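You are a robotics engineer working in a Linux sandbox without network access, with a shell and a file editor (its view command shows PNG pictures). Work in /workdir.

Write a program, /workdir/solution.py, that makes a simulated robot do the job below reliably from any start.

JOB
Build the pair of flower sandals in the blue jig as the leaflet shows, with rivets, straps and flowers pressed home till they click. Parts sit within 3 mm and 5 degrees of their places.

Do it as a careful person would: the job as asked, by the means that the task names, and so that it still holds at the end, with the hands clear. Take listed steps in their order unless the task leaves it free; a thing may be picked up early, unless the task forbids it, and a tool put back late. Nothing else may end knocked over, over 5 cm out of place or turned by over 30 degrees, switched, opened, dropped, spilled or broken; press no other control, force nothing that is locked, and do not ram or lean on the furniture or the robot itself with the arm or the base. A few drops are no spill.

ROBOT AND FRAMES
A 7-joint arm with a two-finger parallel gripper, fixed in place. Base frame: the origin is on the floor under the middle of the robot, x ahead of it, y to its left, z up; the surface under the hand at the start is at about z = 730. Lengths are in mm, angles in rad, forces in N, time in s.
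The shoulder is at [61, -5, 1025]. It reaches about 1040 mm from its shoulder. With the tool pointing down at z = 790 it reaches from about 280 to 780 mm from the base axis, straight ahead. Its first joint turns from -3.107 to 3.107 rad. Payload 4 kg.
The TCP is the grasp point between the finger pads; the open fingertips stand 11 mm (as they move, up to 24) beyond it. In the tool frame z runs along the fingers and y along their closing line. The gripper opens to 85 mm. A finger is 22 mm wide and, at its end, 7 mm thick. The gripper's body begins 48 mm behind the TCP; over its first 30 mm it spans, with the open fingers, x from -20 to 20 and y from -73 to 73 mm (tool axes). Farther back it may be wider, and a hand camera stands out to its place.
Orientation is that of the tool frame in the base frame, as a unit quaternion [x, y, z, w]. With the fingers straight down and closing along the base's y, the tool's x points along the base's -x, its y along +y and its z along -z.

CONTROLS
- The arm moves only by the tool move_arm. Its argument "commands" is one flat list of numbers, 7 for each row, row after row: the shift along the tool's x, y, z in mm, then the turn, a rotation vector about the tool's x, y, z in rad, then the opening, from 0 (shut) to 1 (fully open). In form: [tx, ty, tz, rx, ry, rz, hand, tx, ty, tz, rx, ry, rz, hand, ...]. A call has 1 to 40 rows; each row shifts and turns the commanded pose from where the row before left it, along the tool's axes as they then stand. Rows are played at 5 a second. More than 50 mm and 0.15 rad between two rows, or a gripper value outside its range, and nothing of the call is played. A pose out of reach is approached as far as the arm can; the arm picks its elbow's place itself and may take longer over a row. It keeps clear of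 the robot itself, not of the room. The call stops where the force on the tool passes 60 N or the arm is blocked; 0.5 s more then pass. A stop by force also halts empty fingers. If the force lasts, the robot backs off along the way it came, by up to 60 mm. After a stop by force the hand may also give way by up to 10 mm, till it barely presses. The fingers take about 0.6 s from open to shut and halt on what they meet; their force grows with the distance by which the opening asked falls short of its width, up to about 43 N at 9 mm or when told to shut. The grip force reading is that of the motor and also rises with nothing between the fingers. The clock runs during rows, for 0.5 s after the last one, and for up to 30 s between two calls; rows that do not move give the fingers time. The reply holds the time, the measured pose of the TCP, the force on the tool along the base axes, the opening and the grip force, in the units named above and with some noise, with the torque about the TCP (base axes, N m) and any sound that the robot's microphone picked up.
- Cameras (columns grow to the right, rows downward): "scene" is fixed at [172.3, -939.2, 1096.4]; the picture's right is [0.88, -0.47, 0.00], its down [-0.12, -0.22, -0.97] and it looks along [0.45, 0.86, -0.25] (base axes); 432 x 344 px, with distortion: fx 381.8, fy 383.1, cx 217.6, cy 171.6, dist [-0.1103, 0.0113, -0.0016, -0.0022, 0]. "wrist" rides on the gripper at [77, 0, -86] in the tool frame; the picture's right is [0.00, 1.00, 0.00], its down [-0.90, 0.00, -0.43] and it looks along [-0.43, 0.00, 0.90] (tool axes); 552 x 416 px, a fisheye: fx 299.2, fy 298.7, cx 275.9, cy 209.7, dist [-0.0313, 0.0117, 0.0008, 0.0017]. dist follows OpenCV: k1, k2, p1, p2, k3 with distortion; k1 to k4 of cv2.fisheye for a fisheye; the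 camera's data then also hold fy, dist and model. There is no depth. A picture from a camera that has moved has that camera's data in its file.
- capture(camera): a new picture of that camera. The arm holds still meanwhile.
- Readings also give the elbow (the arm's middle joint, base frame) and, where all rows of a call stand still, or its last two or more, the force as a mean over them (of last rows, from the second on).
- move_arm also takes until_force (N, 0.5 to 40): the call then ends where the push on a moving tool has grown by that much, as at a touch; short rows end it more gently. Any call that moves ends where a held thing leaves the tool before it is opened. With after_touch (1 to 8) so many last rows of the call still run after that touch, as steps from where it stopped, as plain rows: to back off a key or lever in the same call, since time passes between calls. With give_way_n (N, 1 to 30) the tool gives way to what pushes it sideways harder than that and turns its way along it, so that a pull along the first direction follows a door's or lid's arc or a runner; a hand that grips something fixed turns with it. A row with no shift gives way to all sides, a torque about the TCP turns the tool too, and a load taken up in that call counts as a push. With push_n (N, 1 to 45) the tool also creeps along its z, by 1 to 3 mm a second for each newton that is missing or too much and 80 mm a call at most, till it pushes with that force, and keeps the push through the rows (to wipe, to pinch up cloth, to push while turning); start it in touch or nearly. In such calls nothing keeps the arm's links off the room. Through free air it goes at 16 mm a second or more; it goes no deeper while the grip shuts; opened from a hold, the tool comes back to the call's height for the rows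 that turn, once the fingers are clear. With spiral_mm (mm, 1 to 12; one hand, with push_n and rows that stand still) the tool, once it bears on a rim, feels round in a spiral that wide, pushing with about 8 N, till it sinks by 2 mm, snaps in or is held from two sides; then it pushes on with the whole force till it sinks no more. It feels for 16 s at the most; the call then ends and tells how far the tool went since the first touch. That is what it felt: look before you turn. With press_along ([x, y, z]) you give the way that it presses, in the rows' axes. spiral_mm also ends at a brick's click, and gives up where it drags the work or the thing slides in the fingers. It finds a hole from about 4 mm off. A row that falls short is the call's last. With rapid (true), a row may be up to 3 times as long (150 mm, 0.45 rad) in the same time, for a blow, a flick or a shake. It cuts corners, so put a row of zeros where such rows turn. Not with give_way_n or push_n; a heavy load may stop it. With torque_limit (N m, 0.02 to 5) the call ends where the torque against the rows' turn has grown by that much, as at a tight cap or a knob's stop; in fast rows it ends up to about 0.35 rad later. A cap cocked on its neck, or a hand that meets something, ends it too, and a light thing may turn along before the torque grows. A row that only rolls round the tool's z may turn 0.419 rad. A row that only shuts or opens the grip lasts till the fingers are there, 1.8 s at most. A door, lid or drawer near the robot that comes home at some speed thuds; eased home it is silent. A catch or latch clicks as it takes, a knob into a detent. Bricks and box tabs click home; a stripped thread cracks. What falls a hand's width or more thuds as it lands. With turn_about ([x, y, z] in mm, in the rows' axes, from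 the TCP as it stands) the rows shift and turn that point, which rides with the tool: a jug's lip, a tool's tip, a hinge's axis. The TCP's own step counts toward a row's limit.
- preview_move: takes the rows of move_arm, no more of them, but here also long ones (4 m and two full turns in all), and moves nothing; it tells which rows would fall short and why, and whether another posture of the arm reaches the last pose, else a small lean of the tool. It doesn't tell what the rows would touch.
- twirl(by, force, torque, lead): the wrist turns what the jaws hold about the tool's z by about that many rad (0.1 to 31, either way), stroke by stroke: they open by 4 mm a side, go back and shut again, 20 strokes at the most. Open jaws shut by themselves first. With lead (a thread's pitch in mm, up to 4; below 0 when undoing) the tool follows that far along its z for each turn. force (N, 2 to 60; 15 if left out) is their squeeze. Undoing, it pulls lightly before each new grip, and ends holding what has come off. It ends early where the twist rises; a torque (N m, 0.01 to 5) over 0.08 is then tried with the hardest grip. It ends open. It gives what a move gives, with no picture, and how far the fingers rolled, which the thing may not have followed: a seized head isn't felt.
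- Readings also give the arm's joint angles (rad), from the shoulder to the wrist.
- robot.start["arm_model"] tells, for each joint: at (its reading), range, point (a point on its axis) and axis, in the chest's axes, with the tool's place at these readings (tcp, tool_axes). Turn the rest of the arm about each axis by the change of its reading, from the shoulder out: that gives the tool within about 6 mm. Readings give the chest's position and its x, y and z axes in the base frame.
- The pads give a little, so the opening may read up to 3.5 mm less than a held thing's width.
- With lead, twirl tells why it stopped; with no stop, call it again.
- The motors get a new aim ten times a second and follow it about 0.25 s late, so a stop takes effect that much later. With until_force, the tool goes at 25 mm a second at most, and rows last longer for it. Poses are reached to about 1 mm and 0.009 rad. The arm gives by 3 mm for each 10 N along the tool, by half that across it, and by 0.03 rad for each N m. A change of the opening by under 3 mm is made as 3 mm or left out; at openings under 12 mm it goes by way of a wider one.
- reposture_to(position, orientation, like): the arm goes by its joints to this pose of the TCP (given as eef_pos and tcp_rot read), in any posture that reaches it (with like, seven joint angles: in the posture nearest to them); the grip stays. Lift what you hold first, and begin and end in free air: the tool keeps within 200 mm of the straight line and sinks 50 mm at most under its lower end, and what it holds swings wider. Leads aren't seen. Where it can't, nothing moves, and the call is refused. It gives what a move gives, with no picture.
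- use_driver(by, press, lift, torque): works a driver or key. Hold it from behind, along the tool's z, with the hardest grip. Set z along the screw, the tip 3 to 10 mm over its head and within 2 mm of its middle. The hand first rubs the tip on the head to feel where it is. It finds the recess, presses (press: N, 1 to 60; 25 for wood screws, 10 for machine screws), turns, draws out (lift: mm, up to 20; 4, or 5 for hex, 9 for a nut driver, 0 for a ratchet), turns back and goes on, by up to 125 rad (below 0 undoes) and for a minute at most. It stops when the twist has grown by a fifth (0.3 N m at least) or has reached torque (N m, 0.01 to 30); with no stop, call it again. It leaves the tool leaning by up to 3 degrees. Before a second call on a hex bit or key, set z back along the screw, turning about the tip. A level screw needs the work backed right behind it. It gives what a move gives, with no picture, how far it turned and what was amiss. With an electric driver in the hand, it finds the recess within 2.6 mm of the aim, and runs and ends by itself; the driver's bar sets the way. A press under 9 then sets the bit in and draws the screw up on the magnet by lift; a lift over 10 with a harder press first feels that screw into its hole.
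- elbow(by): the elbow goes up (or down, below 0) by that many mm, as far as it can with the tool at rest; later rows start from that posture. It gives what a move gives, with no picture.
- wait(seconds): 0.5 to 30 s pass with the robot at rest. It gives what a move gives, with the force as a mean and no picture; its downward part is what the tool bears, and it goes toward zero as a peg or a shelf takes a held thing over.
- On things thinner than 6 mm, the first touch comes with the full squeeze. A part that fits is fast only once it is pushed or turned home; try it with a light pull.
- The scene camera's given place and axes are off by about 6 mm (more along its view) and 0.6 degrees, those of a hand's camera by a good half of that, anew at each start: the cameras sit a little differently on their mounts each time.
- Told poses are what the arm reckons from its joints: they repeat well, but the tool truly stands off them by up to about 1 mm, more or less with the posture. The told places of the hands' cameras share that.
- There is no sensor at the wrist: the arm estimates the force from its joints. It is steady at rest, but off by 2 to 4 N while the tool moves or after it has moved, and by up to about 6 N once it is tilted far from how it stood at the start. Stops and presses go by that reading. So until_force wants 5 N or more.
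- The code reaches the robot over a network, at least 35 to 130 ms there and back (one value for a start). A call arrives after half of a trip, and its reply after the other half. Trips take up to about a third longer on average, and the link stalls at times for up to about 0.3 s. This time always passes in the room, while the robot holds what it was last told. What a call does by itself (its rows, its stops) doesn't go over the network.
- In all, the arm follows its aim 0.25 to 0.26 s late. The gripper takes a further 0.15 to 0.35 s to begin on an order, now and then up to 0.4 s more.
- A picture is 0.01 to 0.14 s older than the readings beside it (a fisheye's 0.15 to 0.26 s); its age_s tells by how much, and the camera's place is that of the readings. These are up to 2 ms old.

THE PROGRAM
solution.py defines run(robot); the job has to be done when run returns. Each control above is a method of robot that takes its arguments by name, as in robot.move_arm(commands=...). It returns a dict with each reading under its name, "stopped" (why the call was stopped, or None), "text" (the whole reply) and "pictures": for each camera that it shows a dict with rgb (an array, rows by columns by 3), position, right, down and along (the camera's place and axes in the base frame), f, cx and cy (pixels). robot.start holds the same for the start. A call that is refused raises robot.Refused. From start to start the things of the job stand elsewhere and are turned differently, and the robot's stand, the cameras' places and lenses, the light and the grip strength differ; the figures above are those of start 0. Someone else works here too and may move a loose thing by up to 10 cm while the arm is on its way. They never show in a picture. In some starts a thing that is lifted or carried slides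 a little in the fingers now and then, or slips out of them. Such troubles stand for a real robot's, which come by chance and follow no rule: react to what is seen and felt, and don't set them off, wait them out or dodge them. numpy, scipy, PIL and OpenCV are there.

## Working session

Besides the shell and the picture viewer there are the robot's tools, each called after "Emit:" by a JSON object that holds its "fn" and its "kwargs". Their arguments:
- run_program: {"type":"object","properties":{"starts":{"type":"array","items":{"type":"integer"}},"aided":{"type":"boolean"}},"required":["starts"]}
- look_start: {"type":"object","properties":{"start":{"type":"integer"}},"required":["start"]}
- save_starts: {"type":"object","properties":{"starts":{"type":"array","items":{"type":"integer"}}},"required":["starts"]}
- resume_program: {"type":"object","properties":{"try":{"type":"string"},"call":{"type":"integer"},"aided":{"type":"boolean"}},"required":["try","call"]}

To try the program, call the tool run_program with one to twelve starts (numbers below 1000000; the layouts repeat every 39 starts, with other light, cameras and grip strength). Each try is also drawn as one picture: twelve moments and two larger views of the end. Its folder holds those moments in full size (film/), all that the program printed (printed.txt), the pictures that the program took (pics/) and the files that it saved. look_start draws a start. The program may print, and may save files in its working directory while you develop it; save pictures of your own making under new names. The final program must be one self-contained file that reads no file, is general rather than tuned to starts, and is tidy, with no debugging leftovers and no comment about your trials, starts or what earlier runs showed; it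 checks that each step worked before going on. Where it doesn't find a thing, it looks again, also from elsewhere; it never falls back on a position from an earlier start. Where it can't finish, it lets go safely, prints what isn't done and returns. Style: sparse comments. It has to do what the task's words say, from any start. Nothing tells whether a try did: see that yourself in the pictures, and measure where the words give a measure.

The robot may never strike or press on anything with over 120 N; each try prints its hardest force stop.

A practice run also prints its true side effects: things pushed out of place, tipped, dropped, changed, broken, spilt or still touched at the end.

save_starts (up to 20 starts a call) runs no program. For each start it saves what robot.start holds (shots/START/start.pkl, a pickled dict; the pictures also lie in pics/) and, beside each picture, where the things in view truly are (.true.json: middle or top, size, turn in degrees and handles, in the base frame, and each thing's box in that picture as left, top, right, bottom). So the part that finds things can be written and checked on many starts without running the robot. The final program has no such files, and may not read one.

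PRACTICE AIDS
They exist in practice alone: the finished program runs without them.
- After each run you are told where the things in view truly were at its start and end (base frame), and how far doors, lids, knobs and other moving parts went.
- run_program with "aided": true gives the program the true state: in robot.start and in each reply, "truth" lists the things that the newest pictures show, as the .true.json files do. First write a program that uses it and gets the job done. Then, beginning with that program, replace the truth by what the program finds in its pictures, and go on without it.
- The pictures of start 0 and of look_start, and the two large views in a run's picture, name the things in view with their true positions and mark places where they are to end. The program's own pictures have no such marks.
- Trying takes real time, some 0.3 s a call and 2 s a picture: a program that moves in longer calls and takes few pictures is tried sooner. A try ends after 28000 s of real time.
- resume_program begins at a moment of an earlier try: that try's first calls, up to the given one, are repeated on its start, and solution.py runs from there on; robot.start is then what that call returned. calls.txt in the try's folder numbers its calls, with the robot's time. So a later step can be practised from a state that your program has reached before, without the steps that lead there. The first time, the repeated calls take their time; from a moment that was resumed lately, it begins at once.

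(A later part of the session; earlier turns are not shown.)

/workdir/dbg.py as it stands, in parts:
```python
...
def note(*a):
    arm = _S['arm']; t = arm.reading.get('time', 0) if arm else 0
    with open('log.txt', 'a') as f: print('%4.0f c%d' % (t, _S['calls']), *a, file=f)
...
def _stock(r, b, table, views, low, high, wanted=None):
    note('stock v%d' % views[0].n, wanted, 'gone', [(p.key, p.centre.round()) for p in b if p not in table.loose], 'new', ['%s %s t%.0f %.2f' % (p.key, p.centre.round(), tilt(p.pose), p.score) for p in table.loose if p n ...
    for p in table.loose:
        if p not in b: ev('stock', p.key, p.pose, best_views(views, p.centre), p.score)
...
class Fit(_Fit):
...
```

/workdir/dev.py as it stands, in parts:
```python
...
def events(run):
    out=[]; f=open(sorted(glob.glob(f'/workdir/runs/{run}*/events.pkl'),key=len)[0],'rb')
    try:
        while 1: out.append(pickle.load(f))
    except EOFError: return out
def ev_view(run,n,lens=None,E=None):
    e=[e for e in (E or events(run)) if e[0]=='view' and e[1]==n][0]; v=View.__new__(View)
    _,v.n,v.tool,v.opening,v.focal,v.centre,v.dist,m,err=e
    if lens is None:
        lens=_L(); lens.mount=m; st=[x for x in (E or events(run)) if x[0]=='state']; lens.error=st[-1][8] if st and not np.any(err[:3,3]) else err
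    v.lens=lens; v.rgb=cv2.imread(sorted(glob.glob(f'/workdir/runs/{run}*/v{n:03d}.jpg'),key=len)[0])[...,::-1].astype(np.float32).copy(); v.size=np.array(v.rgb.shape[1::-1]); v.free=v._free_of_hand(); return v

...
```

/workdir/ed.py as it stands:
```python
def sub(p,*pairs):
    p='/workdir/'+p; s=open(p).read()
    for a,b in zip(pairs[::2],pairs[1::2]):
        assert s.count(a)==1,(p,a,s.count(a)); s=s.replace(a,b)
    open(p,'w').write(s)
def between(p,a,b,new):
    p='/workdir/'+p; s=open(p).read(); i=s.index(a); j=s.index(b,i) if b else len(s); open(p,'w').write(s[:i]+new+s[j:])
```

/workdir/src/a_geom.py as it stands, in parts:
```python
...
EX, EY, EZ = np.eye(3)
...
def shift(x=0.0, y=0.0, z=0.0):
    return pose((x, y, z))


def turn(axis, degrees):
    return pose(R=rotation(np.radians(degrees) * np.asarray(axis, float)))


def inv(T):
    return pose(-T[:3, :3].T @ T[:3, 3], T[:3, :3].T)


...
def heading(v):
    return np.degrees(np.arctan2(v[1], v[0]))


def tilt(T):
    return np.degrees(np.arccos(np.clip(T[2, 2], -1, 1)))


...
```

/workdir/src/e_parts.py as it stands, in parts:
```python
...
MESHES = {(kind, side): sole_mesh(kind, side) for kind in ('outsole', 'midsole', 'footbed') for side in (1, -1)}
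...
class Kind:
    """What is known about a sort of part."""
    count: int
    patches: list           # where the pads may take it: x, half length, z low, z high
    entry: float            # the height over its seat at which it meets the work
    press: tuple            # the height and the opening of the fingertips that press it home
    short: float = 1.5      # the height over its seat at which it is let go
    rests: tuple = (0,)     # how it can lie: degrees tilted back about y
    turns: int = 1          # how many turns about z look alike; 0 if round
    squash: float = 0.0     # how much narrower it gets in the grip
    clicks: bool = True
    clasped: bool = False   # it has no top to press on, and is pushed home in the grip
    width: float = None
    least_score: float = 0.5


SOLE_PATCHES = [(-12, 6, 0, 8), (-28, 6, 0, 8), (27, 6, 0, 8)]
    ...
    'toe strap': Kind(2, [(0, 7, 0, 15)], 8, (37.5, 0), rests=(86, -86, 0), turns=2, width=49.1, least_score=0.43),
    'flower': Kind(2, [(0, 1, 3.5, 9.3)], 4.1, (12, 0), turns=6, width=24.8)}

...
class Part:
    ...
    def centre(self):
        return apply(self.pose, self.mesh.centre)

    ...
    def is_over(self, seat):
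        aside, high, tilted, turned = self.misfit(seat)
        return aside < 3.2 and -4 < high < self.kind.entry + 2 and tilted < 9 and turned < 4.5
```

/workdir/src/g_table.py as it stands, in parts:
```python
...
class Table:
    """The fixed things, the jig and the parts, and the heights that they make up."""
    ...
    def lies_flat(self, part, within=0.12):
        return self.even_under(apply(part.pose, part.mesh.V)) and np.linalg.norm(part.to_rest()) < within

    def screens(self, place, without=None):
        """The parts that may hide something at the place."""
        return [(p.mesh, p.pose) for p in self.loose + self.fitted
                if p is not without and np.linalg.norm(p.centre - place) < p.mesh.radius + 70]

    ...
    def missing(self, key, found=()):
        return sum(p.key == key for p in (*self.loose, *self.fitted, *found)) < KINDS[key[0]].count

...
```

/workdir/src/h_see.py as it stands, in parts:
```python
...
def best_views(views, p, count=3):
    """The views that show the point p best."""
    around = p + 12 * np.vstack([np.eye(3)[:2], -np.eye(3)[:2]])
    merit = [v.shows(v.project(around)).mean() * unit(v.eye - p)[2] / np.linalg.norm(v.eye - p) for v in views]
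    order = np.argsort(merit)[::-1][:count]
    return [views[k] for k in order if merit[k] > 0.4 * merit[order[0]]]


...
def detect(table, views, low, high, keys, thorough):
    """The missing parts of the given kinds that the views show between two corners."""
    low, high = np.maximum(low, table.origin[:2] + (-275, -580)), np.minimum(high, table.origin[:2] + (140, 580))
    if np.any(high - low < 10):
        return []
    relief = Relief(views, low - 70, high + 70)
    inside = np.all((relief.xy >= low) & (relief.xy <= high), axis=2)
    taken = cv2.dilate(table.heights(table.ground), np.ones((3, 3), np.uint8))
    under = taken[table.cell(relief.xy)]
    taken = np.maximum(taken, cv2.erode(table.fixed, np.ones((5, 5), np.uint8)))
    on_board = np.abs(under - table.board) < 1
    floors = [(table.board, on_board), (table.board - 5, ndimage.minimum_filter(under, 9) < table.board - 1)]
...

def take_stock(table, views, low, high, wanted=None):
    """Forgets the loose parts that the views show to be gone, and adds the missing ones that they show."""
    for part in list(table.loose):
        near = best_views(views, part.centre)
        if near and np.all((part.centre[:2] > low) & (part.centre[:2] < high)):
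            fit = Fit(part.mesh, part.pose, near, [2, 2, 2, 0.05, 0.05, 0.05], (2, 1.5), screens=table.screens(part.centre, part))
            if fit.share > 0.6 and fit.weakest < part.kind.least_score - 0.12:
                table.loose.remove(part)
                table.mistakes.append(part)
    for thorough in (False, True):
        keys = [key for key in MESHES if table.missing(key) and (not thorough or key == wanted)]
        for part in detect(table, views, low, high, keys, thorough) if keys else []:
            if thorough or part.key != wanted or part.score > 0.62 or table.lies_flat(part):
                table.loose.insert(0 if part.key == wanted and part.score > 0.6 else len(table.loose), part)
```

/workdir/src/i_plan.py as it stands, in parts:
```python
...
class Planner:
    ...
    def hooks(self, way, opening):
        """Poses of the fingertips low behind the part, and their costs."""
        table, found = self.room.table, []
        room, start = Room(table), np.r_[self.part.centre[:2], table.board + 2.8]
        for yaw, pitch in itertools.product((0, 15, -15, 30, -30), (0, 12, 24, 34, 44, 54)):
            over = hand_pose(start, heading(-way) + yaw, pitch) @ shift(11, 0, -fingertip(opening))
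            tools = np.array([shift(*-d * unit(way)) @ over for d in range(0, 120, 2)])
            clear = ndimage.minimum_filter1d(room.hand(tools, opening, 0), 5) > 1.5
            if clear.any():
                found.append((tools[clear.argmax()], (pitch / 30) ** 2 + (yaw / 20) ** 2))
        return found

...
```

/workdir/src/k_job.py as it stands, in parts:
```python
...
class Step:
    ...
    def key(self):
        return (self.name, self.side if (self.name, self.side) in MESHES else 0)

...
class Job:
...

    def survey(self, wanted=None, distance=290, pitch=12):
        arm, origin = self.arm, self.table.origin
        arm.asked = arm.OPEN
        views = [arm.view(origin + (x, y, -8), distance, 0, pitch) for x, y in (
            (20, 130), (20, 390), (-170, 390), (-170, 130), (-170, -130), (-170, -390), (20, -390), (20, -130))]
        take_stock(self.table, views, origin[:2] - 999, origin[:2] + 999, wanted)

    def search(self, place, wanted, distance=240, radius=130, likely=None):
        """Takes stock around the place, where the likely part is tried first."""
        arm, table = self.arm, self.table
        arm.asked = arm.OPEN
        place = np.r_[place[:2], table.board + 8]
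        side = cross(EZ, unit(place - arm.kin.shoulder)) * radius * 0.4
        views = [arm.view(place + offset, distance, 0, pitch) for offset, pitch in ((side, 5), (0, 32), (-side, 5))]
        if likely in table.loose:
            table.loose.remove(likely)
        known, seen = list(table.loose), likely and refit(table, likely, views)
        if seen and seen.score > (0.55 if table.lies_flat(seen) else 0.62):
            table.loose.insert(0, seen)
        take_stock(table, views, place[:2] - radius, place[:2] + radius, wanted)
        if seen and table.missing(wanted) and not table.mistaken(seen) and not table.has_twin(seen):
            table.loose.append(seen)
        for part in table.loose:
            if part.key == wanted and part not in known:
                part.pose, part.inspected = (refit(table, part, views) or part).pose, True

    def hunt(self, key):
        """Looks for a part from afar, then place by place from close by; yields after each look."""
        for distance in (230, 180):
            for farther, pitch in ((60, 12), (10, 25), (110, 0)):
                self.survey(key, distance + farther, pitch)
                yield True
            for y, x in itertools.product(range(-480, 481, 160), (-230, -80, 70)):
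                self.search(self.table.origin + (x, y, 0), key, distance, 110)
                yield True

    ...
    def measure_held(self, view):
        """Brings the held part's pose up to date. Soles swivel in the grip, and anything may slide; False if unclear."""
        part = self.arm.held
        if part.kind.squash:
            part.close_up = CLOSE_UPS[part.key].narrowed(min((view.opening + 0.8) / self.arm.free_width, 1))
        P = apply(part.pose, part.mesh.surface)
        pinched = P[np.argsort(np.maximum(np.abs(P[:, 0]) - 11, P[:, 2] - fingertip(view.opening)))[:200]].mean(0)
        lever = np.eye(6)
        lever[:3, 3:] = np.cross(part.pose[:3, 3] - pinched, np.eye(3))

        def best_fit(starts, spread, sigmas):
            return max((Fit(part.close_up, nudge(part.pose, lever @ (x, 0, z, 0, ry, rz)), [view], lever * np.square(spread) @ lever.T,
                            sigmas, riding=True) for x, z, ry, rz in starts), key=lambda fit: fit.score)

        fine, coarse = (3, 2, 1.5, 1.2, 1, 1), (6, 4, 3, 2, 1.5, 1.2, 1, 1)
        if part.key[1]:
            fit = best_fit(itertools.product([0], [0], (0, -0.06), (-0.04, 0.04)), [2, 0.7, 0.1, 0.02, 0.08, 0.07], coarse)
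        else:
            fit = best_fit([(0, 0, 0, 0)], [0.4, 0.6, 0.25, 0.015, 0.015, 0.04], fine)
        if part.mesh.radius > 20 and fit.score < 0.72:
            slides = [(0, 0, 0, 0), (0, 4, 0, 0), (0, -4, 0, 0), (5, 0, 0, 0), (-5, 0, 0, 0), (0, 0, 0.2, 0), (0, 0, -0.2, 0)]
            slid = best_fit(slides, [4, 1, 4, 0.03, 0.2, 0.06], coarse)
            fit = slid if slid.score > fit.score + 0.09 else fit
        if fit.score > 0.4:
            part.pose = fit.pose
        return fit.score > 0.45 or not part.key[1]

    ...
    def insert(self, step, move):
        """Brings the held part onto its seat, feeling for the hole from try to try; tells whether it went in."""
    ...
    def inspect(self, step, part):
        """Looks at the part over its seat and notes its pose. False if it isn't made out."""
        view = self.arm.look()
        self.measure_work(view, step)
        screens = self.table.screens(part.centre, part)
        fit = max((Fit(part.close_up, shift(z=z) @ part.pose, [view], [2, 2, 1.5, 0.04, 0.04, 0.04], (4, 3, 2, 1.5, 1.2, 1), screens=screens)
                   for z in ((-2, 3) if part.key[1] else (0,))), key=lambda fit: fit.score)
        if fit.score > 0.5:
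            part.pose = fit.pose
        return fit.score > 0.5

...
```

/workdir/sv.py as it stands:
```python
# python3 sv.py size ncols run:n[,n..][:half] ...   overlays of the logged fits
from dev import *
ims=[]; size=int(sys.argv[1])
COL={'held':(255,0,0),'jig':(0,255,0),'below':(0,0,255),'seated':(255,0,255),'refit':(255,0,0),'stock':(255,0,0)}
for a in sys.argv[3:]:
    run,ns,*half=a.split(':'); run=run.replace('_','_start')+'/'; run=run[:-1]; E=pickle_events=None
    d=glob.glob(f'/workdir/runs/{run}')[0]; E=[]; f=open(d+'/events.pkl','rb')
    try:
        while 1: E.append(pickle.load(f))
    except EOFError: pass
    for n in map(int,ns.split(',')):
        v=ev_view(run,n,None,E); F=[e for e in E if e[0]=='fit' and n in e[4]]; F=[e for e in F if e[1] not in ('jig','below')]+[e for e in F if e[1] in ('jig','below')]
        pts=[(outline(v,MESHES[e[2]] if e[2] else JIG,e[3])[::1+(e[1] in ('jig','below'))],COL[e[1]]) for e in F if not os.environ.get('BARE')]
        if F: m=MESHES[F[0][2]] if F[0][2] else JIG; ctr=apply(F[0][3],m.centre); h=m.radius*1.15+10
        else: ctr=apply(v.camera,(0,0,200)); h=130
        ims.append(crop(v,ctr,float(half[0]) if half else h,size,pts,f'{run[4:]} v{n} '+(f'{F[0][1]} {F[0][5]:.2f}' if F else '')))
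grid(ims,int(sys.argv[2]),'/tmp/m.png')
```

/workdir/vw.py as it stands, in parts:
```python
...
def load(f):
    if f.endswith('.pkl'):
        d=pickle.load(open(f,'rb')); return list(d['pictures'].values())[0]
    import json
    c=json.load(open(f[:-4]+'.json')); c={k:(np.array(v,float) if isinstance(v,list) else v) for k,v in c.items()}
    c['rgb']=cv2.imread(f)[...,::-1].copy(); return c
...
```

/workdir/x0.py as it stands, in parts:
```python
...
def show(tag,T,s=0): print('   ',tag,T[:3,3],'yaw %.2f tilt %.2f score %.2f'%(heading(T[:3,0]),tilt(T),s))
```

```bash
cd /workdir; cp -r src src_v4; sed -n '/STEP left flower/,$p' runs/031_start23/log.txt | cut -c1-200; ls start0/pics; ls *.png /tmp/*.png | head -30
```

```text
 929 c697 == STEP left flower q [-0.1  0.9 -0.3  1.2  0.3  1.1 -0.2] wall 1614
 929 c697  pick ('flower', 0) final [537.5 318.5 764.4] yaw 133 pitch -1 w25 g8 -> [649.7 100.8 828.8] yaw 1 pitch 0
 937 c703   refit v120 ('flower', 0) 0.76 [537.4 317.5 738.4] y-106.0 t0.0 moved [-0.4 -0.5 -0.1] [1.2 0.7 0.6] 
 940 c705   lower f6 left -0.8  F[1.  1.5 1.3] xy[-1.   0.5] w40.3
 942 c706   grip 24.7 of 24.8 f19 off [-1.   0.7 -0.7] [-0.4  0.2 -0.1]
 948 c710   held v121 True 0.39 [0. 0. 0.] [0. 0. 0.] 
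 948 c710   work v121 0.66/0.53 [0.3 0.4 0.3] [ 0.2 -0.2 -0.1] 0.60/0.61 [ 0.5 -0.1  0.2] [ 0. -0.  0.]
 954 c717   settle [-0.6 -0.9  0.1] [ 0.   0.1 -0.2]
 956 c718   lower f6 left 2.5  F[ 1.  -1.6  5.1] xy[-0.1 -0.7] w23.9
 960 c722   work v122 0.65/0.53 [-0.1  0.1  0.1] [ 0.2 -0.2 -0.1] 0.64/0.69 [-0.  -0.   0.3] [-0.  -0.  -0.1]
 960 c722   seated False 0.40/1.00 [ 0.6 -1.5  0.1  0.1] 
 965 c726   settle [ 0.1  0.2 -0.5] [-0.1  0.3 -0.1]
 966 c727   lower f6 left 8.7 STOP F[ 0.8 -1.1  1.3] xy[ 0.3 -0.2] w0.0
 970 c731       ! move_arm ['heard: snap']
 972 c732   pushed [-0.4  0.3 26.9] height 0.4 then [-1.7 -0.5  1.6] snaps 1 w 0.0 38.7
 973 c733   press 47 met True snaps 1
 973 c733 == STEP right flower q [ 0.   0.9 -0.3  1.2  0.2  1.1 -0.3] wall 1699
 973 c733  pick ('flower', 0) final [411.5 -41.4 764.2] yaw 36 pitch -1 w25 g8 -> [649.6  11.3 828.9] yaw 1 pitch 0
 980 c739   refit v124 ('flower', 0) 0.85 [411.  -41.6 738.7] y36.4 t0.0 moved [ 0.2 -0.1  0.5] [ 0.2 -1.6  0.8] 
 983 c741   lower f6 left -0.2  F[1.4 0.2 0.4] xy[0.3 0.2] w40.7
 984 c742   grip 24.7 of 24.8 f19 off [-0.3  0.1  0.1] [-0.3  0.2  0.1]
 989 c746   held v125 True 0.67 [0.3 0.  0. ] [0.1 0.4 0.4] 
 989 c746   work v125 0.66/0.53 [ 0.3 -0.4  0.2] [-0.2 -0.1  0.1] 0.59/0.61 [ 0.  -0.2  0.1] [-0.  -0.   0.1]
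 990 c747   settle [ 0.  -0.3 -0.2] [ 0.1  0.1 -0.2]
 992 c748   lower f6 left 5.4 STOP F[-1.2 -0.9  1.3] xy[ 0.6 -0.3] w24.7
 994 c752   work v126 0.64/0.55 [-0.3 -0.2 -0.2] [-0.2 -0.2  0.1] 0.67/0.70 [0.6 0.1 0.2] [-0.  0.  0.]
 994 c752   seated True 0.68/1.00 [0.2 1.5 0.1 0.2] 
 999 c756   settle [-0.2 -0.5 -0.4] [-0.1 -0.1  0.1]
1001 c757   lower f6 left 8.8 STOP F[ 0.9 -0.6  1.8] xy[ 0.6 -0.1] w0.0
1003 c760       ! move_arm ['heard: snap']
1005 c761   pushed [-0.6  0.5 22.5] height 0.7 then [-0.3 -1.   2.8] snaps 1 w 0.0 38.6
1006 c762   press 47 met True snaps 1
000_scene.json
000_scene.png
000_wrist.json
000_wrist.png
/tmp/m.png
/tmp/m1.pngls: cannot access '*.png': No such file or directory
```

View /workdir/start0/pics/000_wrist.png

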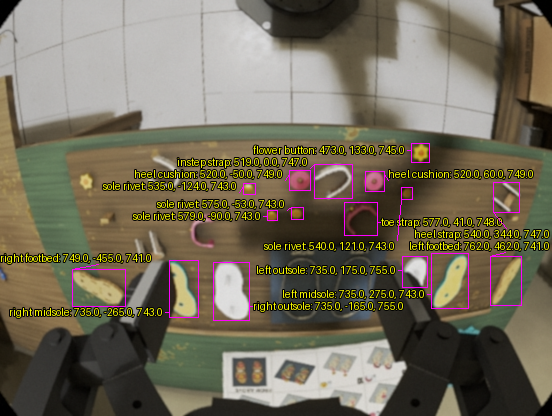

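```bash
cd /workdir && python3 sv.py 380 4 031_23:121,122,125,126:30; python3 st.py 031 | cut -c1-330; for s in 20 22 23 26 57 67 39 43 46 56; do echo "=== $s"; grep -E "TROUBLE|NOT SEEN|stock|REPLAN|PUT BACK|DRAG|REFIND|rough" runs/031_start$s/log.txt | cut -c1-170 | awk 'NR>1' | grep -v "not where"; done
```

```text
outsole | F max 12.9 {'12T0': 2} | seated score [0.63 0.71 0.72] mis max [1.2 2.6 3.4 1.1] | held [0.65 0.67 0.67] refit [0.7  0.71 0.74] pops []
midsole | F max 13.7 {'12T0': 1} | seated score [0.78 0.8  0.8 ] mis max [1.4 0.7 3.6 1.4] | held [0.72 0.73 0.74] refit [0.62 0.73 0.76] pops []
footbed | F max 0 {} | seated score [0.71 0.74 0.74] mis max [0.8 0.5 1.3 0.4] | held [0.61 0.62 0.63] refit [0.73 0.81 0.81] pops []
cushion | F max 0 {} | seated score [0.66 0.7  0.71] mis max [1.  1.1 1.7 0. ] | held [0.58 0.61 0.62] refit [0.7  0.74 0.76] pops []
rivet | F max 30.2 {'47T1': 40} | seated score [0.64 0.68 0.69] mis max [1.5 4.  2.8 0. ] | held [0.56 0.56 0.58] refit [0.74 0.74 0.75] pops []
heel strap | F max 36.2 {'47T1': 20} | seated score [0.62 0.63 0.63] mis max [0.9 2.  0.6 1. ] | held [0.45 0.51 0.53] refit [0.63 0.63 0.64] pops ['031_start57:c541']
instep strap | F max 39.1 {'47T1': 20} | seated score [0.55 0.58 0.61] mis max [1.9 3.5 2.7 1.3] | held [0.43 0.47 0.47] refit [0.48 0.49 0.52] pops []
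toe strap | F max 35.7 {'47T1': 20} | seated score [0.57 0.62 0.62] mis max [1.6 2.7 2.1 0.7] | held [0.48 0.49 0.49] refit [0.51 0.51 0.55] pops []
flower | F max 32.8 {'47T1': 20} | seated score [0.4  0.63 0.63] mis max [0.7 2.5 1.9 1.5] | held [0.39 0.56 0.58] refit [0.69 0.73 0.74] pops []
=== 20
  87 c51   refit v16 ('outsole', 1) NOT SEEN 
  98 c62 stock v17 ('outsole', 1) gone [] new ["('outsole', 1) [691. 307. 756.] t2 0.76"] missing [('instep strap', 0)]
 232 c180 stock v38 ('footbed', 1) gone [] new [] missing [('instep strap', 0)]
 232 c180  DRAG ('footbed', 1) [746.4 554.6 767. ] yaw 60 pitch 34 [ -65.  -112.6    0. ] open 30
 260 c196 stock v41 ('footbed', 1) gone [] new ["('footbed', 1) [685. 414. 744.] t1 0.82"] missing [('instep strap', 0)]
 718 c566 stock v94 ('instep strap', 0) gone [] new ["('instep strap', 0) [ 469. -147.  743.] t78 0.55"] missing []
=== 22
 215 c167   REPLAN
 226 c176 stock v37 ('footbed', -1) gone [] new [] missing [('heel strap', 0)]
 226 c176  pick ('footbed', -1) rough [ 606.9 -454.   760.5] yaw -120 pitch 6 w50 g4 -> [ 541.9 -307.8  765. ] yaw -120 pitch 10
 532 c435 stock v74 ('heel strap', 0) gone [] new ["('heel strap', 0) [ 407. -458.  746.] t84 0.69"] missing []
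 573 c444 stock v82 ('heel strap', 0) gone [] new [] missing []
 573 c444  pick ('heel strap', 0) rough [ 400.3 -454.6  770. ] yaw -170 pitch -15 w24 g4 -> [ 500.4 -238.6  772.3] yaw -19 pitch 12
 615 c469   refit v88 ('heel strap', 0) NOT SEEN 
 630 c480 stock v89 ('heel strap', 0) gone [] new ["('heel strap', 0) [ 510. -205.  747.] t51 0.70"] missing []
 935 c710   REPLAN
 982 c751 stock v127 ('flower', 0) gone [] new [] missing []
=== 23
 198 c149  TROUBLE the part left the fingers [689. 267. 776.]
 210 c160 stock v33 ('footbed', 1) gone [] new ["('footbed', 1) [673. 398. 743.] t0 0.87"] missing []
 692 c528  TROUBLE the part left the fingers [565.  -9. 837.]
 707 c539 stock v89 ('toe strap', 0) gone [] new ["('toe strap', 0) [526. -36. 757.] t55 0.74"] missing []
 728 c551  TROUBLE the part left the fingers [550. -86. 801.]
 741 c562 stock v94 ('toe strap', 0) gone [] new ["('toe strap', 0) [ 599. -111.  747.] t86 0.75"] missing []
 755 c568   refit v98 ('toe strap', 0) NOT SEEN 
 772 c579 stock v99 ('toe strap', 0) gone [] new ["('toe strap', 0) [ 535. -111.  748.] t87 0.75"] missing []
=== 26
 478 c414 stock v69 ('heel strap', 0) gone [] new [] missing [('heel strap', 0)]
 533 c438 stock v77 ('heel strap', 0) gone [] new ["('heel strap', 0) [ 492. -250.  751.] t24 0.47"] missing []
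 574 c444   refit v86 ('heel strap', 0) NOT SEEN 
 589 c455 stock v87 ('heel strap', 0) gone [] new [] missing [('heel strap', 0)]
 626 c479 stock v90 ('heel strap', 0) gone [] new ["('heel strap', 0) [676. 466. 753.] t80 0.50"] missing []
 667 c488   refit v100 ('heel strap', 0) NOT SEEN 
 667 c488 stock v98 ('heel strap', 0) gone [] new [] missing [('heel strap', 0)]
 695 c501 stock v101 ('heel strap', 0) gone [] new [] missing [('heel strap', 0)]
 708 c510 stock v104 ('heel strap', 0) gone [] new [] missing [('heel strap', 0)]
 720 c519 stock v107 ('heel strap', 0) gone [] new [] missing [('heel strap', 0)]
 735 c528 stock v110 ('heel strap', 0) gone [] new [] missing [('heel strap', 0)]
 748 c537 stock v113 ('heel strap', 0) gone [] new [] missing [('heel strap', 0)]
 767 c546 stock v116 ('heel strap', 0) gone [] new [] missing [('heel strap', 0)]
 778 c555 stock v119 ('heel strap', 0) gone [] new [] missing [('heel strap', 0)]
 798 c564 stock v122 ('heel strap', 0) gone [] new [] missing [('heel strap', 0)]
 818 c573 stock v125 ('heel strap', 0) gone [] new [] missing [('heel strap', 0)]
 837 c582 stock v128 ('heel strap', 0) gone [] new [] missing [('heel strap', 0)]
 857 c591 stock v131 ('heel strap', 0) gone [] new [] missing [('heel strap', 0)]
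 880 c600 stock v134 ('heel strap', 0) gone [] new [] missing [('heel strap', 0)]
 901 c609 stock v137 ('heel strap', 0) gone [] new [] missing [('heel strap', 0)]
 923 c618 stock v140 ('heel strap', 0) gone [] new [] missing [('heel strap', 0)]
 943 c627 stock v143 ('heel strap', 0) gone [] new [] missing [('heel strap', 0)]
 965 c636 stock v146 ('heel strap', 0) gone [] new [] missing [('heel strap', 0)]
 981 c645 stock v149 ('heel strap', 0) gone [] new [] missing [('heel strap', 0)]
 993 c654 stock v152 ('heel strap', 0) gone [] new [] missing [('heel strap', 0)]
1009 c663 stock v155 ('heel strap', 0) gone [] new [] missing [('heel strap', 0)]
1021 c672 stock v158 ('heel strap', 0) gone [] new [] missing [('heel strap', 0)]
1032 c681 stock v161 ('heel strap', 0) gone [(('instep strap', 0), array([681., 448., 769.]))] new ["('heel strap', 0) [682. 459. 743.] t70 0.68"] missing [('instep strap
1032 c681  DRAG ('heel strap', 0) [695.6 465.8 799.3] yaw 40 pitch 15 [-77.3  20.7   0. ] open 0
1056 c696 stock v164 ('heel strap', 0) gone [] new ["('heel strap', 0) [681. 460. 742.] t63 0.74"] missing [('instep strap', 0)]
1056 c696  DRAG ('heel strap', 0) [696.  460.8 797.9] yaw 40 pitch 15 [-56.6 -56.6   0. ] open 0
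1088 c713 stock v167 ('heel strap', 0) gone [] new ["('heel strap', 0) [678. 459. 741.] t58 0.71"] missing [('instep strap', 0)]
1239 c838 stock v184 ('instep strap', 0) gone [] new ["('instep strap', 0) [304. 197. 742.] t62 0.62"] missing []
=== 57
 221 c169   refit v37 ('footbed', -1) NOT SEEN 
 236 c180 stock v38 ('footbed', -1) gone [] new ["('footbed', -1) [ 542. -475.  733.] t1 0.86"] missing [('instep strap', 0)]
 433 c362 stock v67 ('rivet', 0) gone [] new [] missing [('instep strap', 0)]
 433 c362  pick ('rivet', 0) rough [816.2 -97.6 764.1] yaw 0 pitch 45 w14 g4 -> [556.7  62.4 764. ] yaw -30 pitch 45
 443 c368   REPLAN
 443 c368  DRAG ('rivet', 0) [815.3 -97.5 767. ] yaw 0 pitch 62 [-40.   0.   0.] open 0
 464 c382 stock v72 ('rivet', 0) gone [] new ["('rivet', 0) [830. -97. 742.] t1 0.81"] missing [('instep strap', 0)]
 464 c382  DRAG ('rivet', 0) [820.6 -97.5 770.2] yaw 0 pitch 45 [-40.   0.   0.] open 0
 492 c396 stock v75 ('rivet', 0) gone [] new ["('rivet', 0) [822. -97. 742.] t1 0.82"] missing [('instep strap', 0)]
 505 c406  TROUBLE the fingers did not close on the part [822. -98. 742.]
 515 c417 stock v80 ('rivet', 0) gone [] new [] missing [('instep strap', 0)]
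 764 c619 stock v105 ('instep strap', 0) gone [] new ["('instep strap', 0) [636. 325. 745.] t87 0.66"] missing []
=== 67
 244 c184 stock v34 ('footbed', 1) gone [] new [] missing [('instep strap', 0)]
 244 c184  DRAG ('footbed', 1) [808.1 627.2 763.8] yaw 45 pitch 54 [ -36.2 -135.2    0. ] open 30
 264 c192  TROUBLE the arm did not get there [822. 641. 768.]
 277 c203 stock v37 ('footbed', 1) gone [] new [] missing [('instep strap', 0)]
 277 c203  DRAG ('footbed', 1) [792.6 563.9 771.6] yaw 30 pitch 45 [-99. -99.   0.] open 0
 301 c218 stock v40 ('footbed', 1) gone [] new ["('footbed', 1) [715. 489. 743.] t2 0.88"] missing [('instep strap', 0)]
 301 c218  DRAG ('footbed', 1) [741.4 534.3 766.5] yaw 60 pitch 34 [ -65.  -112.6    0. ] open 30
 329 c235 stock v43 ('footbed', 1) gone [] new ["('footbed', 1) [680. 393. 743.] t0 0.87"] missing [('instep strap', 0)]
 383 c271  TROUBLE the part left the fingers [770. -13. 781.]
 394 c282 stock v52 ('footbed', -1) gone [] new ["('footbed', -1) [ 784. -133.  748.] t5 0.81"] missing [('instep strap', 0)]
 849 c644 stock v102 ('instep strap', 0) gone [] new ["('instep strap', 0) [465. 269. 746.] t110 0.60"] missing []
1062 c771   refit v128 ('toe strap', 0) NOT SEEN 
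1075 c782 stock v129 ('toe strap', 0) gone [] new ["('toe strap', 0) [527. 365. 749.] t86 0.67"] missing []
=== 39
 245 c181 stock v39 ('footbed', -1) gone [] new [] missing []
 245 c181  DRAG ('footbed', -1) [ 747.2 -459.7  770.7] yaw -50 pitch 25 [-55.   95.3   0. ] open 0
 273 c197 stock v42 ('footbed', -1) gone [] new ["('footbed', -1) [ 714. -396.  743.] t0 0.87"] missing []
 273 c197  DRAG ('footbed', -1) [ 718.2 -399.   772.8] yaw 0 pitch 15 [  0. 140.   0.] open 0
 302 c212 stock v45 ('footbed', -1) gone [] new ["('footbed', -1) [ 719. -259.  742.] t0 0.86"] missing []
 882 c658   refit v112 ('toe strap', 0) NOT SEEN 
 896 c669 stock v113 ('toe strap', 0) gone [] new ["('toe strap', 0) [ 518. -199.  747.] t86 0.70"] missing []
=== 43
  88 c51   refit v16 ('outsole', 1) NOT SEEN 
 100 c62 stock v17 ('outsole', 1) gone [] new ["('outsole', 1) [710. 308. 755.] t0 0.80"] missing []
 213 c160 stock v36 ('footbed', 1) gone [] new [] missing []
 213 c160  DRAG ('footbed', 1) [657.7 589.3 774. ] yaw 40 pitch 25 [  -0. -140.    0.] open 0
 239 c175 stock v39 ('footbed', 1) gone [] new ["('footbed', 1) [655. 487. 742.] t1 0.88"] missing []
 239 c175  DRAG ('footbed', 1) [657.6 490.8 772.5] yaw 10 pitch 15 [-23.3 -86.9   0. ] open 0
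 265 c190 stock v42 ('footbed', 1) gone [] new ["('footbed', 1) [633. 410. 742.] t0 0.87"] missing []
=== 46
 206 c154 stock v32 ('footbed', 1) gone [] new [] missing []
 206 c154  DRAG ('footbed', 1) [651.6 656.7 771.4] yaw 60 pitch 35 [ -36.2 -135.2    0. ] open 0
 234 c171 stock v35 ('footbed', 1) gone [] new ["('footbed', 1) [624. 574. 742.] t1 0.86"] missing []
 234 c171  DRAG ('footbed', 1) [622.6 577.5 772.8] yaw 10 pitch 25 [ -36.2 -135.2    0. ] open 0
 261 c186 stock v38 ('footbed', 1) gone [] new ["('footbed', 1) [591. 446. 742.] t0 0.87"] missing []
 869 c682   refit v109 ('toe strap', 0) NOT SEEN 
 882 c693 stock v110 ('toe strap', 0) gone [] new ["('toe strap', 0) [552. -37. 758.] t0 0.71"] missing []
=== 56
 481 c405   REPLAN
 659 c550 stock v83 ('instep strap', 0) gone [] new ["('instep strap', 0) [406.  78. 743.] t62 0.64"] missing []
```

View /tmp/m.png

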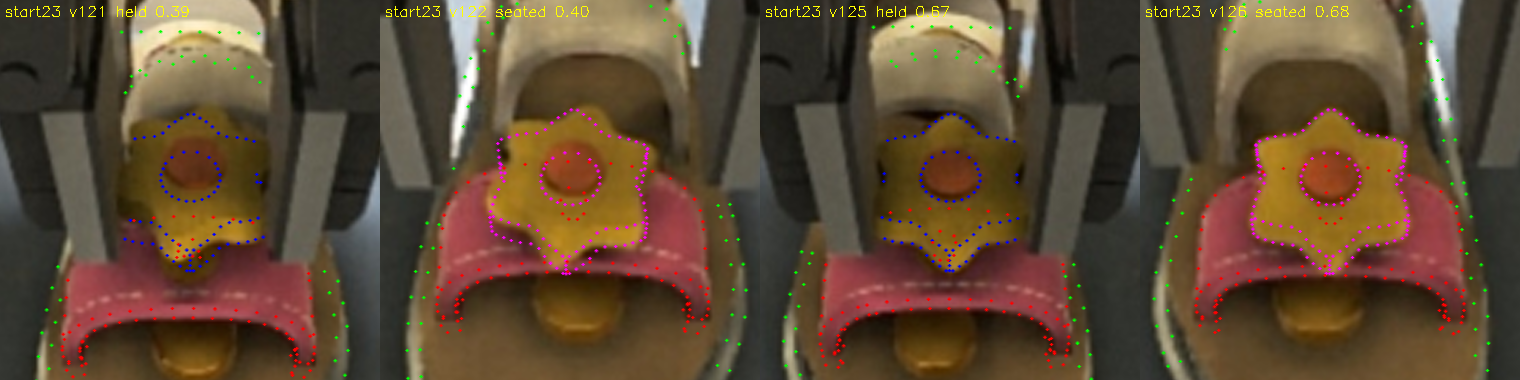

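```bash
cd /workdir && awk '{c=substr($2,2)+0} c>=700 && c<=760' runs/031_start22/log.txt | cut -c1-190; echo; awk '{c=substr($2,2)+0} c>=528 && c<=548' runs/031_start57/log.txt | cut -c1-190; echo; awk '{c=substr($2,2)+0} c>=396 && c<=430' runs/031_start57/log.txt | cut -c1-190; python3 sv.py 300 5 031_46:108,109 031_39:111,112 031_67:127,128 031_23:97,98 031_22:87,88
```

```text
 921 c702       ! move_arm ['heard: snap']
 923 c703   pushed [-3.9  0.5 22.3] height -0.0 then [1.8 1.4 2.8] snaps 1 w 0.0 35.0
 924 c704   press 47 met True snaps 1
 924 c704 == STEP left flower q [ 0.1  0.7  0.3  1.4 -0.2  1.   0.2] wall 1497
 924 c704  pick ('flower', 0) final [303.8 124.3 760.9] yaw -162 pitch -2 w25 g8 -> [592.9  48.3 831.3] yaw 31 pitch 15
 935 c710   refit v122 ('flower', 0) 0.76 [308.  120.8 731.5] y49.3 t22.8 moved [ 0.7 -1.4  0.1] [-0.6 -5.  -2.1] 
 935 c710   REPLAN
 935 c710  pick ('flower', 0) final [ 327.6 -326.1  764.5] yaw 13 pitch -4 w25 g8 -> [598.1  51.4 829.1] yaw 1 pitch 0
 946 c716   refit v124 ('flower', 0) 0.81 [ 326.4 -326.7  738.9] y-167.4 t2.2 moved [ 1.  -1.2  1.2] [-2.1 -2.6  0.2] 
 949 c718   lower f6 left 0.6  F[-1.5  1.8  0.2] xy[-2.3  0.9] w41.2
 950 c719   grip 24.8 of 24.8 f22 off [1.8 1.  1. ] [ 0.1  0.5 -0.3]
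 956 c723   held v125 True 0.69 [ 0.1 -1.   0.1] [0.2 0.7 0.3] 
 956 c723   work v125 0.65/0.54 [-1.1  0.2 -0.2] [ 0.1  0.  -0.3] 0.57/0.66 [ 0.2 -0.1  0.1] [ 0. -0. -0.]
 959 c727   settle [-0.4 -0.2  0.1] [-0.1 -0.2 -0.3]
 961 c728   lower f6 left 6.2 STOP F[-2.  -0.6  0.2] xy[ 0.6 -0.4] w24.8
 964 c732   work v126 0.65/0.56 [-0.2 -0.1 -0.3] [ 0.   0.1 -0. ] 0.63/0.71 [ 0.5 -0.1  0.1] [0.  0.  0.1]
 964 c732   seated True 0.74/1.00 [0.5 1.9 0.2 0.7] 
 968 c736   settle [0.3 0.  0.4] [-0.   0.3 -0. ]
 970 c737   lower f6 left 9.2 STOP F[-2.5 -1.  -1.1] xy[0.3 0.4] w0.0
 972 c740       ! move_arm ['heard: snap']
 974 c741   pushed [-2.4 -0.6 21.2] height 0.8 then [2.7 1.5 2. ] snaps 1 w 0.0 35.2
 974 c742   press 47 met True snaps 1
 974 c742 == STEP right flower q [ 0.3  0.7  0.3  1.4 -0.2  1.   0.1] wall 1574
 982 c751   refit v129 ('flower', 0) 0.80 [307.3 121.6 731.6] y49.5 t17.2 moved [-0.7  0.8  0.1] [0.8 5.5 1.3] 
 982 c751 stock v127 ('flower', 0) gone [] new [] missing []
 982 c751   refit v129 ('flower', 0) 0.80 [307.3 121.6 731.6] y49.6 t17.2 moved [-0. -0. -0.] [0.  0.1 0. ] 
 982 c751  pick ('flower', 0) final [299.9 123.2 760. ] yaw 46 pitch -4 w25 g8 -> [599.6 -40.4 831.1] yaw -1 pitch -15
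 990 c757   refit v131 ('flower', 0) 0.81 [307.7 121.4 731.7] y49.2 t18.4 moved [ 0.4 -0.2  0.1] [ 0.  -1.2 -0.6] 
 992 c759   lower f6 left -1.0  F[-3.   0.3  0.1] xy[-0.6 -1.6] w40.4
 994 c760   grip 24.8 of 24.8 f22 off [ 1.5 -0.4 -0.9] [-0.  -0.1  0.3]

 659 c532   settle [ 0.2 -0.9 -0.7] [0.2 0.1 0.3]
 660 c533   lower f6 left -0.7  F[0.4 0.6 0.4] xy[-0.  -0.4] w51.1
 667 c540       ! move_arm ['heard: snap']
 668 c541       ! move_arm ['heard: pop']
 669 c541   pushed [-2.5 -0.3 32.8] height -1.0 then [-2.2 -0.6  5.2] snaps 0 w 37.5 48.9
 669 c542       ! move_arm ['heard: snap']
 672 c543   press 47 met True snaps 1
 672 c543 == STEP left instep strap q [-0.   0.9 -0.   1.   0.   1.2 -0. ] wall 1218
 672 c543  pick ('instep strap', 0) stage [ 553.3 -183.1  761.6] yaw -126 pitch 47 w38 g8 -> [ 588.4 -186.   766.4] yaw 60 pitch -40

 492 c396 stock v75 ('rivet', 0) gone [] new ["('rivet', 0) [822. -97. 742.] t1 0.82"] missing [('instep strap', 0)]
 492 c396   refit v77 ('rivet', 0) 0.82 [822.3 -97.3 737.7] y2.3 t0.0 moved [-0.  -0.1 -0.1] [-1.2  0.3  2.3] 
 492 c396  pick ('rivet', 0) final [816.  -97.6 764.7] yaw 2 pitch 15 w16 g8 -> [748.4   7.9 802.7] yaw -0 pitch 15
 499 c402   refit v79 ('rivet', 0) 0.78 [821.9 -97.9 738.1] y2.3 t0.0 moved [-0.5 -0.6  0.4] [-0.  0.  0.] 
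 502 c404   lower f6 left 0.4  F[1.6 0.7 0.2] xy[-0.1  0.1] w31.9
 505 c406  TROUBLE the fingers did not close on the part [822. -98. 742.]
 515 c417   refit v82 ('rivet', 0) 0.81 [822.6 -98.  737.9] y4.0 t0.0 moved [ 0.8 -0.1 -0.2] [ 0.  -0.   1.6] 
 515 c417 stock v80 ('rivet', 0) gone [] new [] missing [('instep strap', 0)]
 515 c417   refit v82 ('rivet', 0) 0.81 [822.7 -98.  737.9] y4.7 t0.0 moved [ 0.  0. -0.] [-0.  -0.   0.7] 
 515 c417  pick ('rivet', 0) final [816.3 -98.5 764.8] yaw 5 pitch 15 w16 g8 -> [748.4   7.9 802.7] yaw -0 pitch 15
 523 c423   refit v84 ('rivet', 0) 0.78 [822.1 -98.2 738. ] y4.2 t0.0 moved [-0.6 -0.3  0.1] [-0.   0.  -0.5] 
 526 c425   lower f6 left -0.6  F[1.7 1.2 0.8] xy[-0.9 -1.3] w31.6
 527 c426   grip 16.1 of 15.9 f19 off [ 0.6 -0.9 -0.5] [0.3 0.5 0.2]
 531 c430   held v85 True 0.67 [-0.2  1.3 -0. ] [-0.2 -0.3  0.6] 
 531 c430   work v85 0.62/0.42 [ 0.5 -0.4 -0.5] [ 0.1 -0.   0.4] 0.68/0.34 [-0.4  0.1  0.2] [ 0.   0.1 -0.2]
```

View /tmp/m.png

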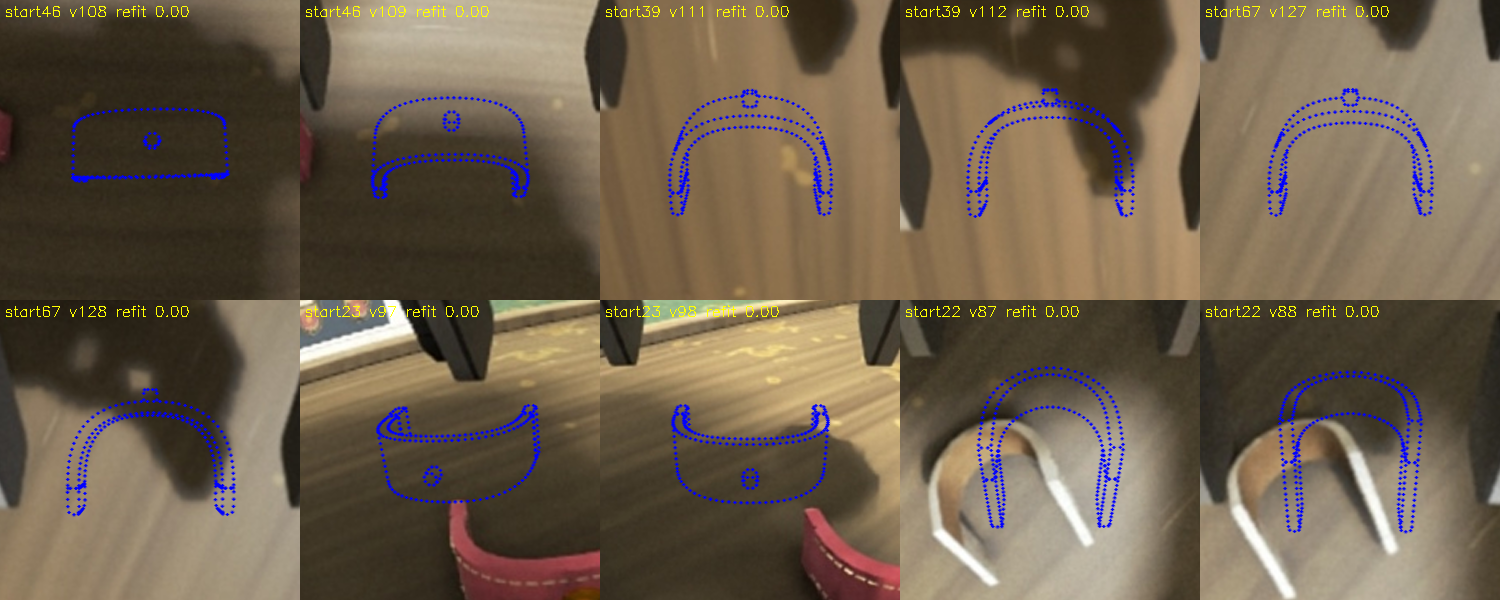

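```bash
cd /workdir && cat > t29.py <<'EOF'
from dev import *
def runs(which=('025','026','030','031')):
    for d in sorted(glob.glob('runs/0*_start*')):
        if d[5:8] in which:
            E=[]; f=open(d+'/events.pkl','rb')
            try:
                while 1: E.append(pickle.load(f))
            except EOFError: pass
            yield d[5:],E
if __name__=='__main__':
  m=MESHES['flower',0]; R={'prior':[],'seated':[]}
  for run,E in runs():
    for e in E:
        if e[0]=='fit' and e[2]==('flower',0) and e[1] in R:
            held=e[1]=='prior'; v=ev_view(run,e[5] if held else e[4][0],None,E)
            F=[Fit(m,e[3]@turn(EZ,a),[v],[.4,.6,.25,.015,.015,.05] if held else [2,2,1.5,.04,.04,.05],(3,2,1.5,1.2,1,1),riding=held) for a in (0,10,-10,20,-20,30)]
            A=[heading((inv(e[3])@f.pose)[:3,0]) for f in F]; k=np.argmax([f.score for f in F])
            other=max([f.score for f,a in zip(F,A) if abs(a-A[k])>4])
            R[e[1]].append((F[k].score-other,F[k].score,A[k],F[0].score,A[0],run[2:],v.n))
  for k,r in R.items():
    print(k,len(r))
    for x in sorted(r)[:4]+sorted(r,key=lambda x:-abs(x[2]))[:4]: print('  margin %.2f best %.2f at %.1f | first %.2f at %.1f %s v%d'%x)
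EOF
python3 t29.py
```

```text
prior 86
  margin 0.02 best 0.75 at -14.9 | first 0.43 at -0.8 6_start45 v116
  margin 0.03 best 0.66 at 2.6 | first 0.66 at 1.1 6_start15 v119
  margin 0.04 best 0.73 at -0.9 | first 0.73 at -0.9 6_start41 v101
  margin 0.04 best 0.76 at -0.3 | first 0.76 at -0.3 1_start22 v132
  margin 0.02 best 0.75 at -14.9 | first 0.43 at -0.8 6_start45 v116
  margin 0.25 best 0.66 at -12.6 | first 0.41 at 2.4 1_start23 v121
  margin 0.03 best 0.66 at 2.6 | first 0.66 at 1.1 6_start15 v119
  margin 0.28 best 0.75 at -2.0 | first 0.75 at -1.4 6_start45 v123
seated 65
  margin 0.03 best 0.67 at -0.4 | first 0.67 at -0.4 6_start15 v120
  margin 0.04 best 0.77 at 0.8 | first 0.76 at 0.1 6_start15 v127
  margin 0.10 best 0.78 at -0.2 | first 0.78 at -0.2 6_start45 v113
  margin 0.14 best 0.69 at -0.2 | first 0.69 at -0.2 1_start20 v127
  margin 0.26 best 0.69 at -10.1 | first 0.69 at -9.2 1_start23 v122
  margin 0.25 best 0.79 at -6.4 | first 0.79 at -6.4 6_start45 v117
  margin 0.16 best 0.68 at 1.0 | first 0.68 at 0.2 5_start10 v112
  margin 0.32 best 0.67 at -1.0 | first 0.67 at -0.1 0_start20 v130
```

```bash
cd /workdir && python3 - <<'EOF'
from ed import *
sub('src/k_job.py','''            fit = best_fit([(0, 0, 0, 0)], [0.4, 0.6, 0.25, 0.015, 0.015, 0.04], fine)
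''','''            spread = [0.4, 0.6, 0.25, 0.015, 0.015, 0.15 if part.name == 'flower' else 0.04]
            fit = best_fit([(0, 0, 0, np.radians(spin)) for spin in part.kind.spins], spread, fine)
''',
'''        fit = max((Fit(part.close_up, shift(z=z) @ part.pose, [view], [2, 2, 1.5, 0.04, 0.04, 0.04], (4, 3, 2, 1.5, 1.2, 1), screens=screens)
                   for z in ((-2, 3) if part.key[1] else (0,))), key=lambda fit: fit.score)
''','''        starts = [shift(z=z) @ part.pose @ turn(EZ, spin) for z in ((-2, 3) if part.key[1] else (0,)) for spin in part.kind.spins]
        spread = [2, 2, 1.5, 0.04, 0.04, 0.15 if part.name == 'flower' else 0.04]
        fit = max((Fit(part.close_up, T, [view], spread, screens=screens) for T in starts), key=lambda fit: fit.score)
''',
'''        take_stock(self.table, views, origin[:2] - 999, origin[:2] + 999, wanted)
''','''        self.table.loose = [part for part in self.table.loose if part.score > 0.58]
        take_stock(self.table, views, origin[:2] - 999, origin[:2] + 999, list(MESHES))
''',
'def survey(self, wanted=None, distance=290, pitch=12):','def survey(self, distance=290, pitch=12):',
'self.survey(key, distance + farther, pitch)','self.survey(distance + farther, pitch)',
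'place[:2] + radius, wanted)','place[:2] + radius, [wanted])')
sub('src/e_parts.py','''    least_score: float = 0.5
''','''    least_score: float = 0.5
    spins: tuple = (0,)     # the degrees by which it may have rolled between the fingers
''','turns=6, width=24.8)','turns=6, width=24.8, spins=(0, 12, -12, 24, -24))','turned < 4.5','turned < 3.8')
sub('src/i_plan.py','(0, 12, 24, 34, 44, 54)','(0, 12, 24, 34, 44)')
between('src/h_see.py','def take_stock(',None,'''def take_stock(table, views, low, high, wanted):
    """Forgets the loose parts that the views show to be gone, and adds the missing ones that they show.

    The wanted kinds are also looked for in unusual poses."""
    for part in list(table.loose):
        near = best_views(views, part.centre)
        if near and np.all((part.centre[:2] > low) & (part.centre[:2] < high)):
            fit = Fit(part.mesh, part.pose, near, [2, 2, 2, 0.05, 0.05, 0.05], (2, 1.5), screens=table.screens(part.centre, part))
            if fit.share > 0.6 and fit.weakest < part.kind.least_score - 0.12:
                table.loose.remove(part)
                table.mistakes.append(part)
    for thorough, keys in ((False, MESHES), (True, wanted)):
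        for part in detect(table, views, low, high, [key for key in keys if table.missing(key)], thorough):
            if thorough or part.score > 0.62 or table.lies_flat(part):
                table.loose.insert(0 if part.score > 0.6 else len(table.loose), part)


''')
sub('src/h_see.py','    if np.any(high - low < 10):','    if not keys or np.any(high - low < 10):')
sub('dbg.py',"note('stock v%d' % views[0].n, wanted, 'gone'","note('stock v%d' % views[0].n, wanted[0] if len(wanted) == 1 else 'ALL', 'gone'")
EOF
cat > t26.py <<'EOF'
from dev import *
from t29 import runs
for i,(run,E) in enumerate(runs(sys.argv[2:])):
    if i%2!=int(sys.argv[1]): continue
    S=[e for e in E if e[0]=='state'][0]; tb=Table(shift(*S[2])); tb.jig=S[3]; c=tb.origin
    V=[ev_view(run,n,None,E) for n in range(7,15)]; t=time.time()
    take_stock(tb,V,c[:2]-999,c[:2]+999,list(MESHES)); out=[]
    later=[Part(e[2],e[3]) for e in E if e[0]=='fit' and e[1]=='refit' and e[5]>0]
    for p in tb.loose:
        if not any(q.key==p.key and np.linalg.norm(q.centre-p.centre)<6 and abs(tilt(q.pose)-tilt(p.pose))<15 for q in later+[Part(*x) for x in S[4]]): out.append(f'NEW {p.key} {p.score:.2f} {p.centre.round()} {tilt(p.pose):.0f}')
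        elif p.score<.58: out.append(f'weak {p.key} {p.score:.2f}')
    out+=[f'MISSING {k}' for k in MESHES if tb.missing(k)]
    print(run,'%.0fs'%(time.time()-t),out,flush=True)
EOF
python3 t26.py 0 026 030 031 > /tmp/a.txt 2>&1 & python3 t26.py 1 026 030 031; wait; cat /tmp/a.txt
```

```text
026_start16 51s []
026_start18 17s ["NEW ('instep strap', 0) 0.62 [605. 325. 761.] 1"]
026_start41 38s ["NEW ('flower', 0) 0.62 [ 310. -104.  740.] 120"]
026_start53 84s []
030_start21 17s []
030_start23 18s []
030_start25 18s []
030_start27 18s []
031_start20 99s ["weak ('instep strap', 0) 0.57", "weak ('heel strap', 0) 0.55", "weak ('heel strap', 0) 0.55", "weak ('instep strap', 0) 0.53"]
031_start23 19s []
031_start39 17s []
031_start46 17s []
031_start57 17s ["weak ('heel strap', 0) 0.57", "NEW ('instep strap', 0) 0.52 [605. 325. 759.] 2"]
Still running in the background as job /tmp/bash_jobs.1000/47465ad935b8 (pid 3501).
```

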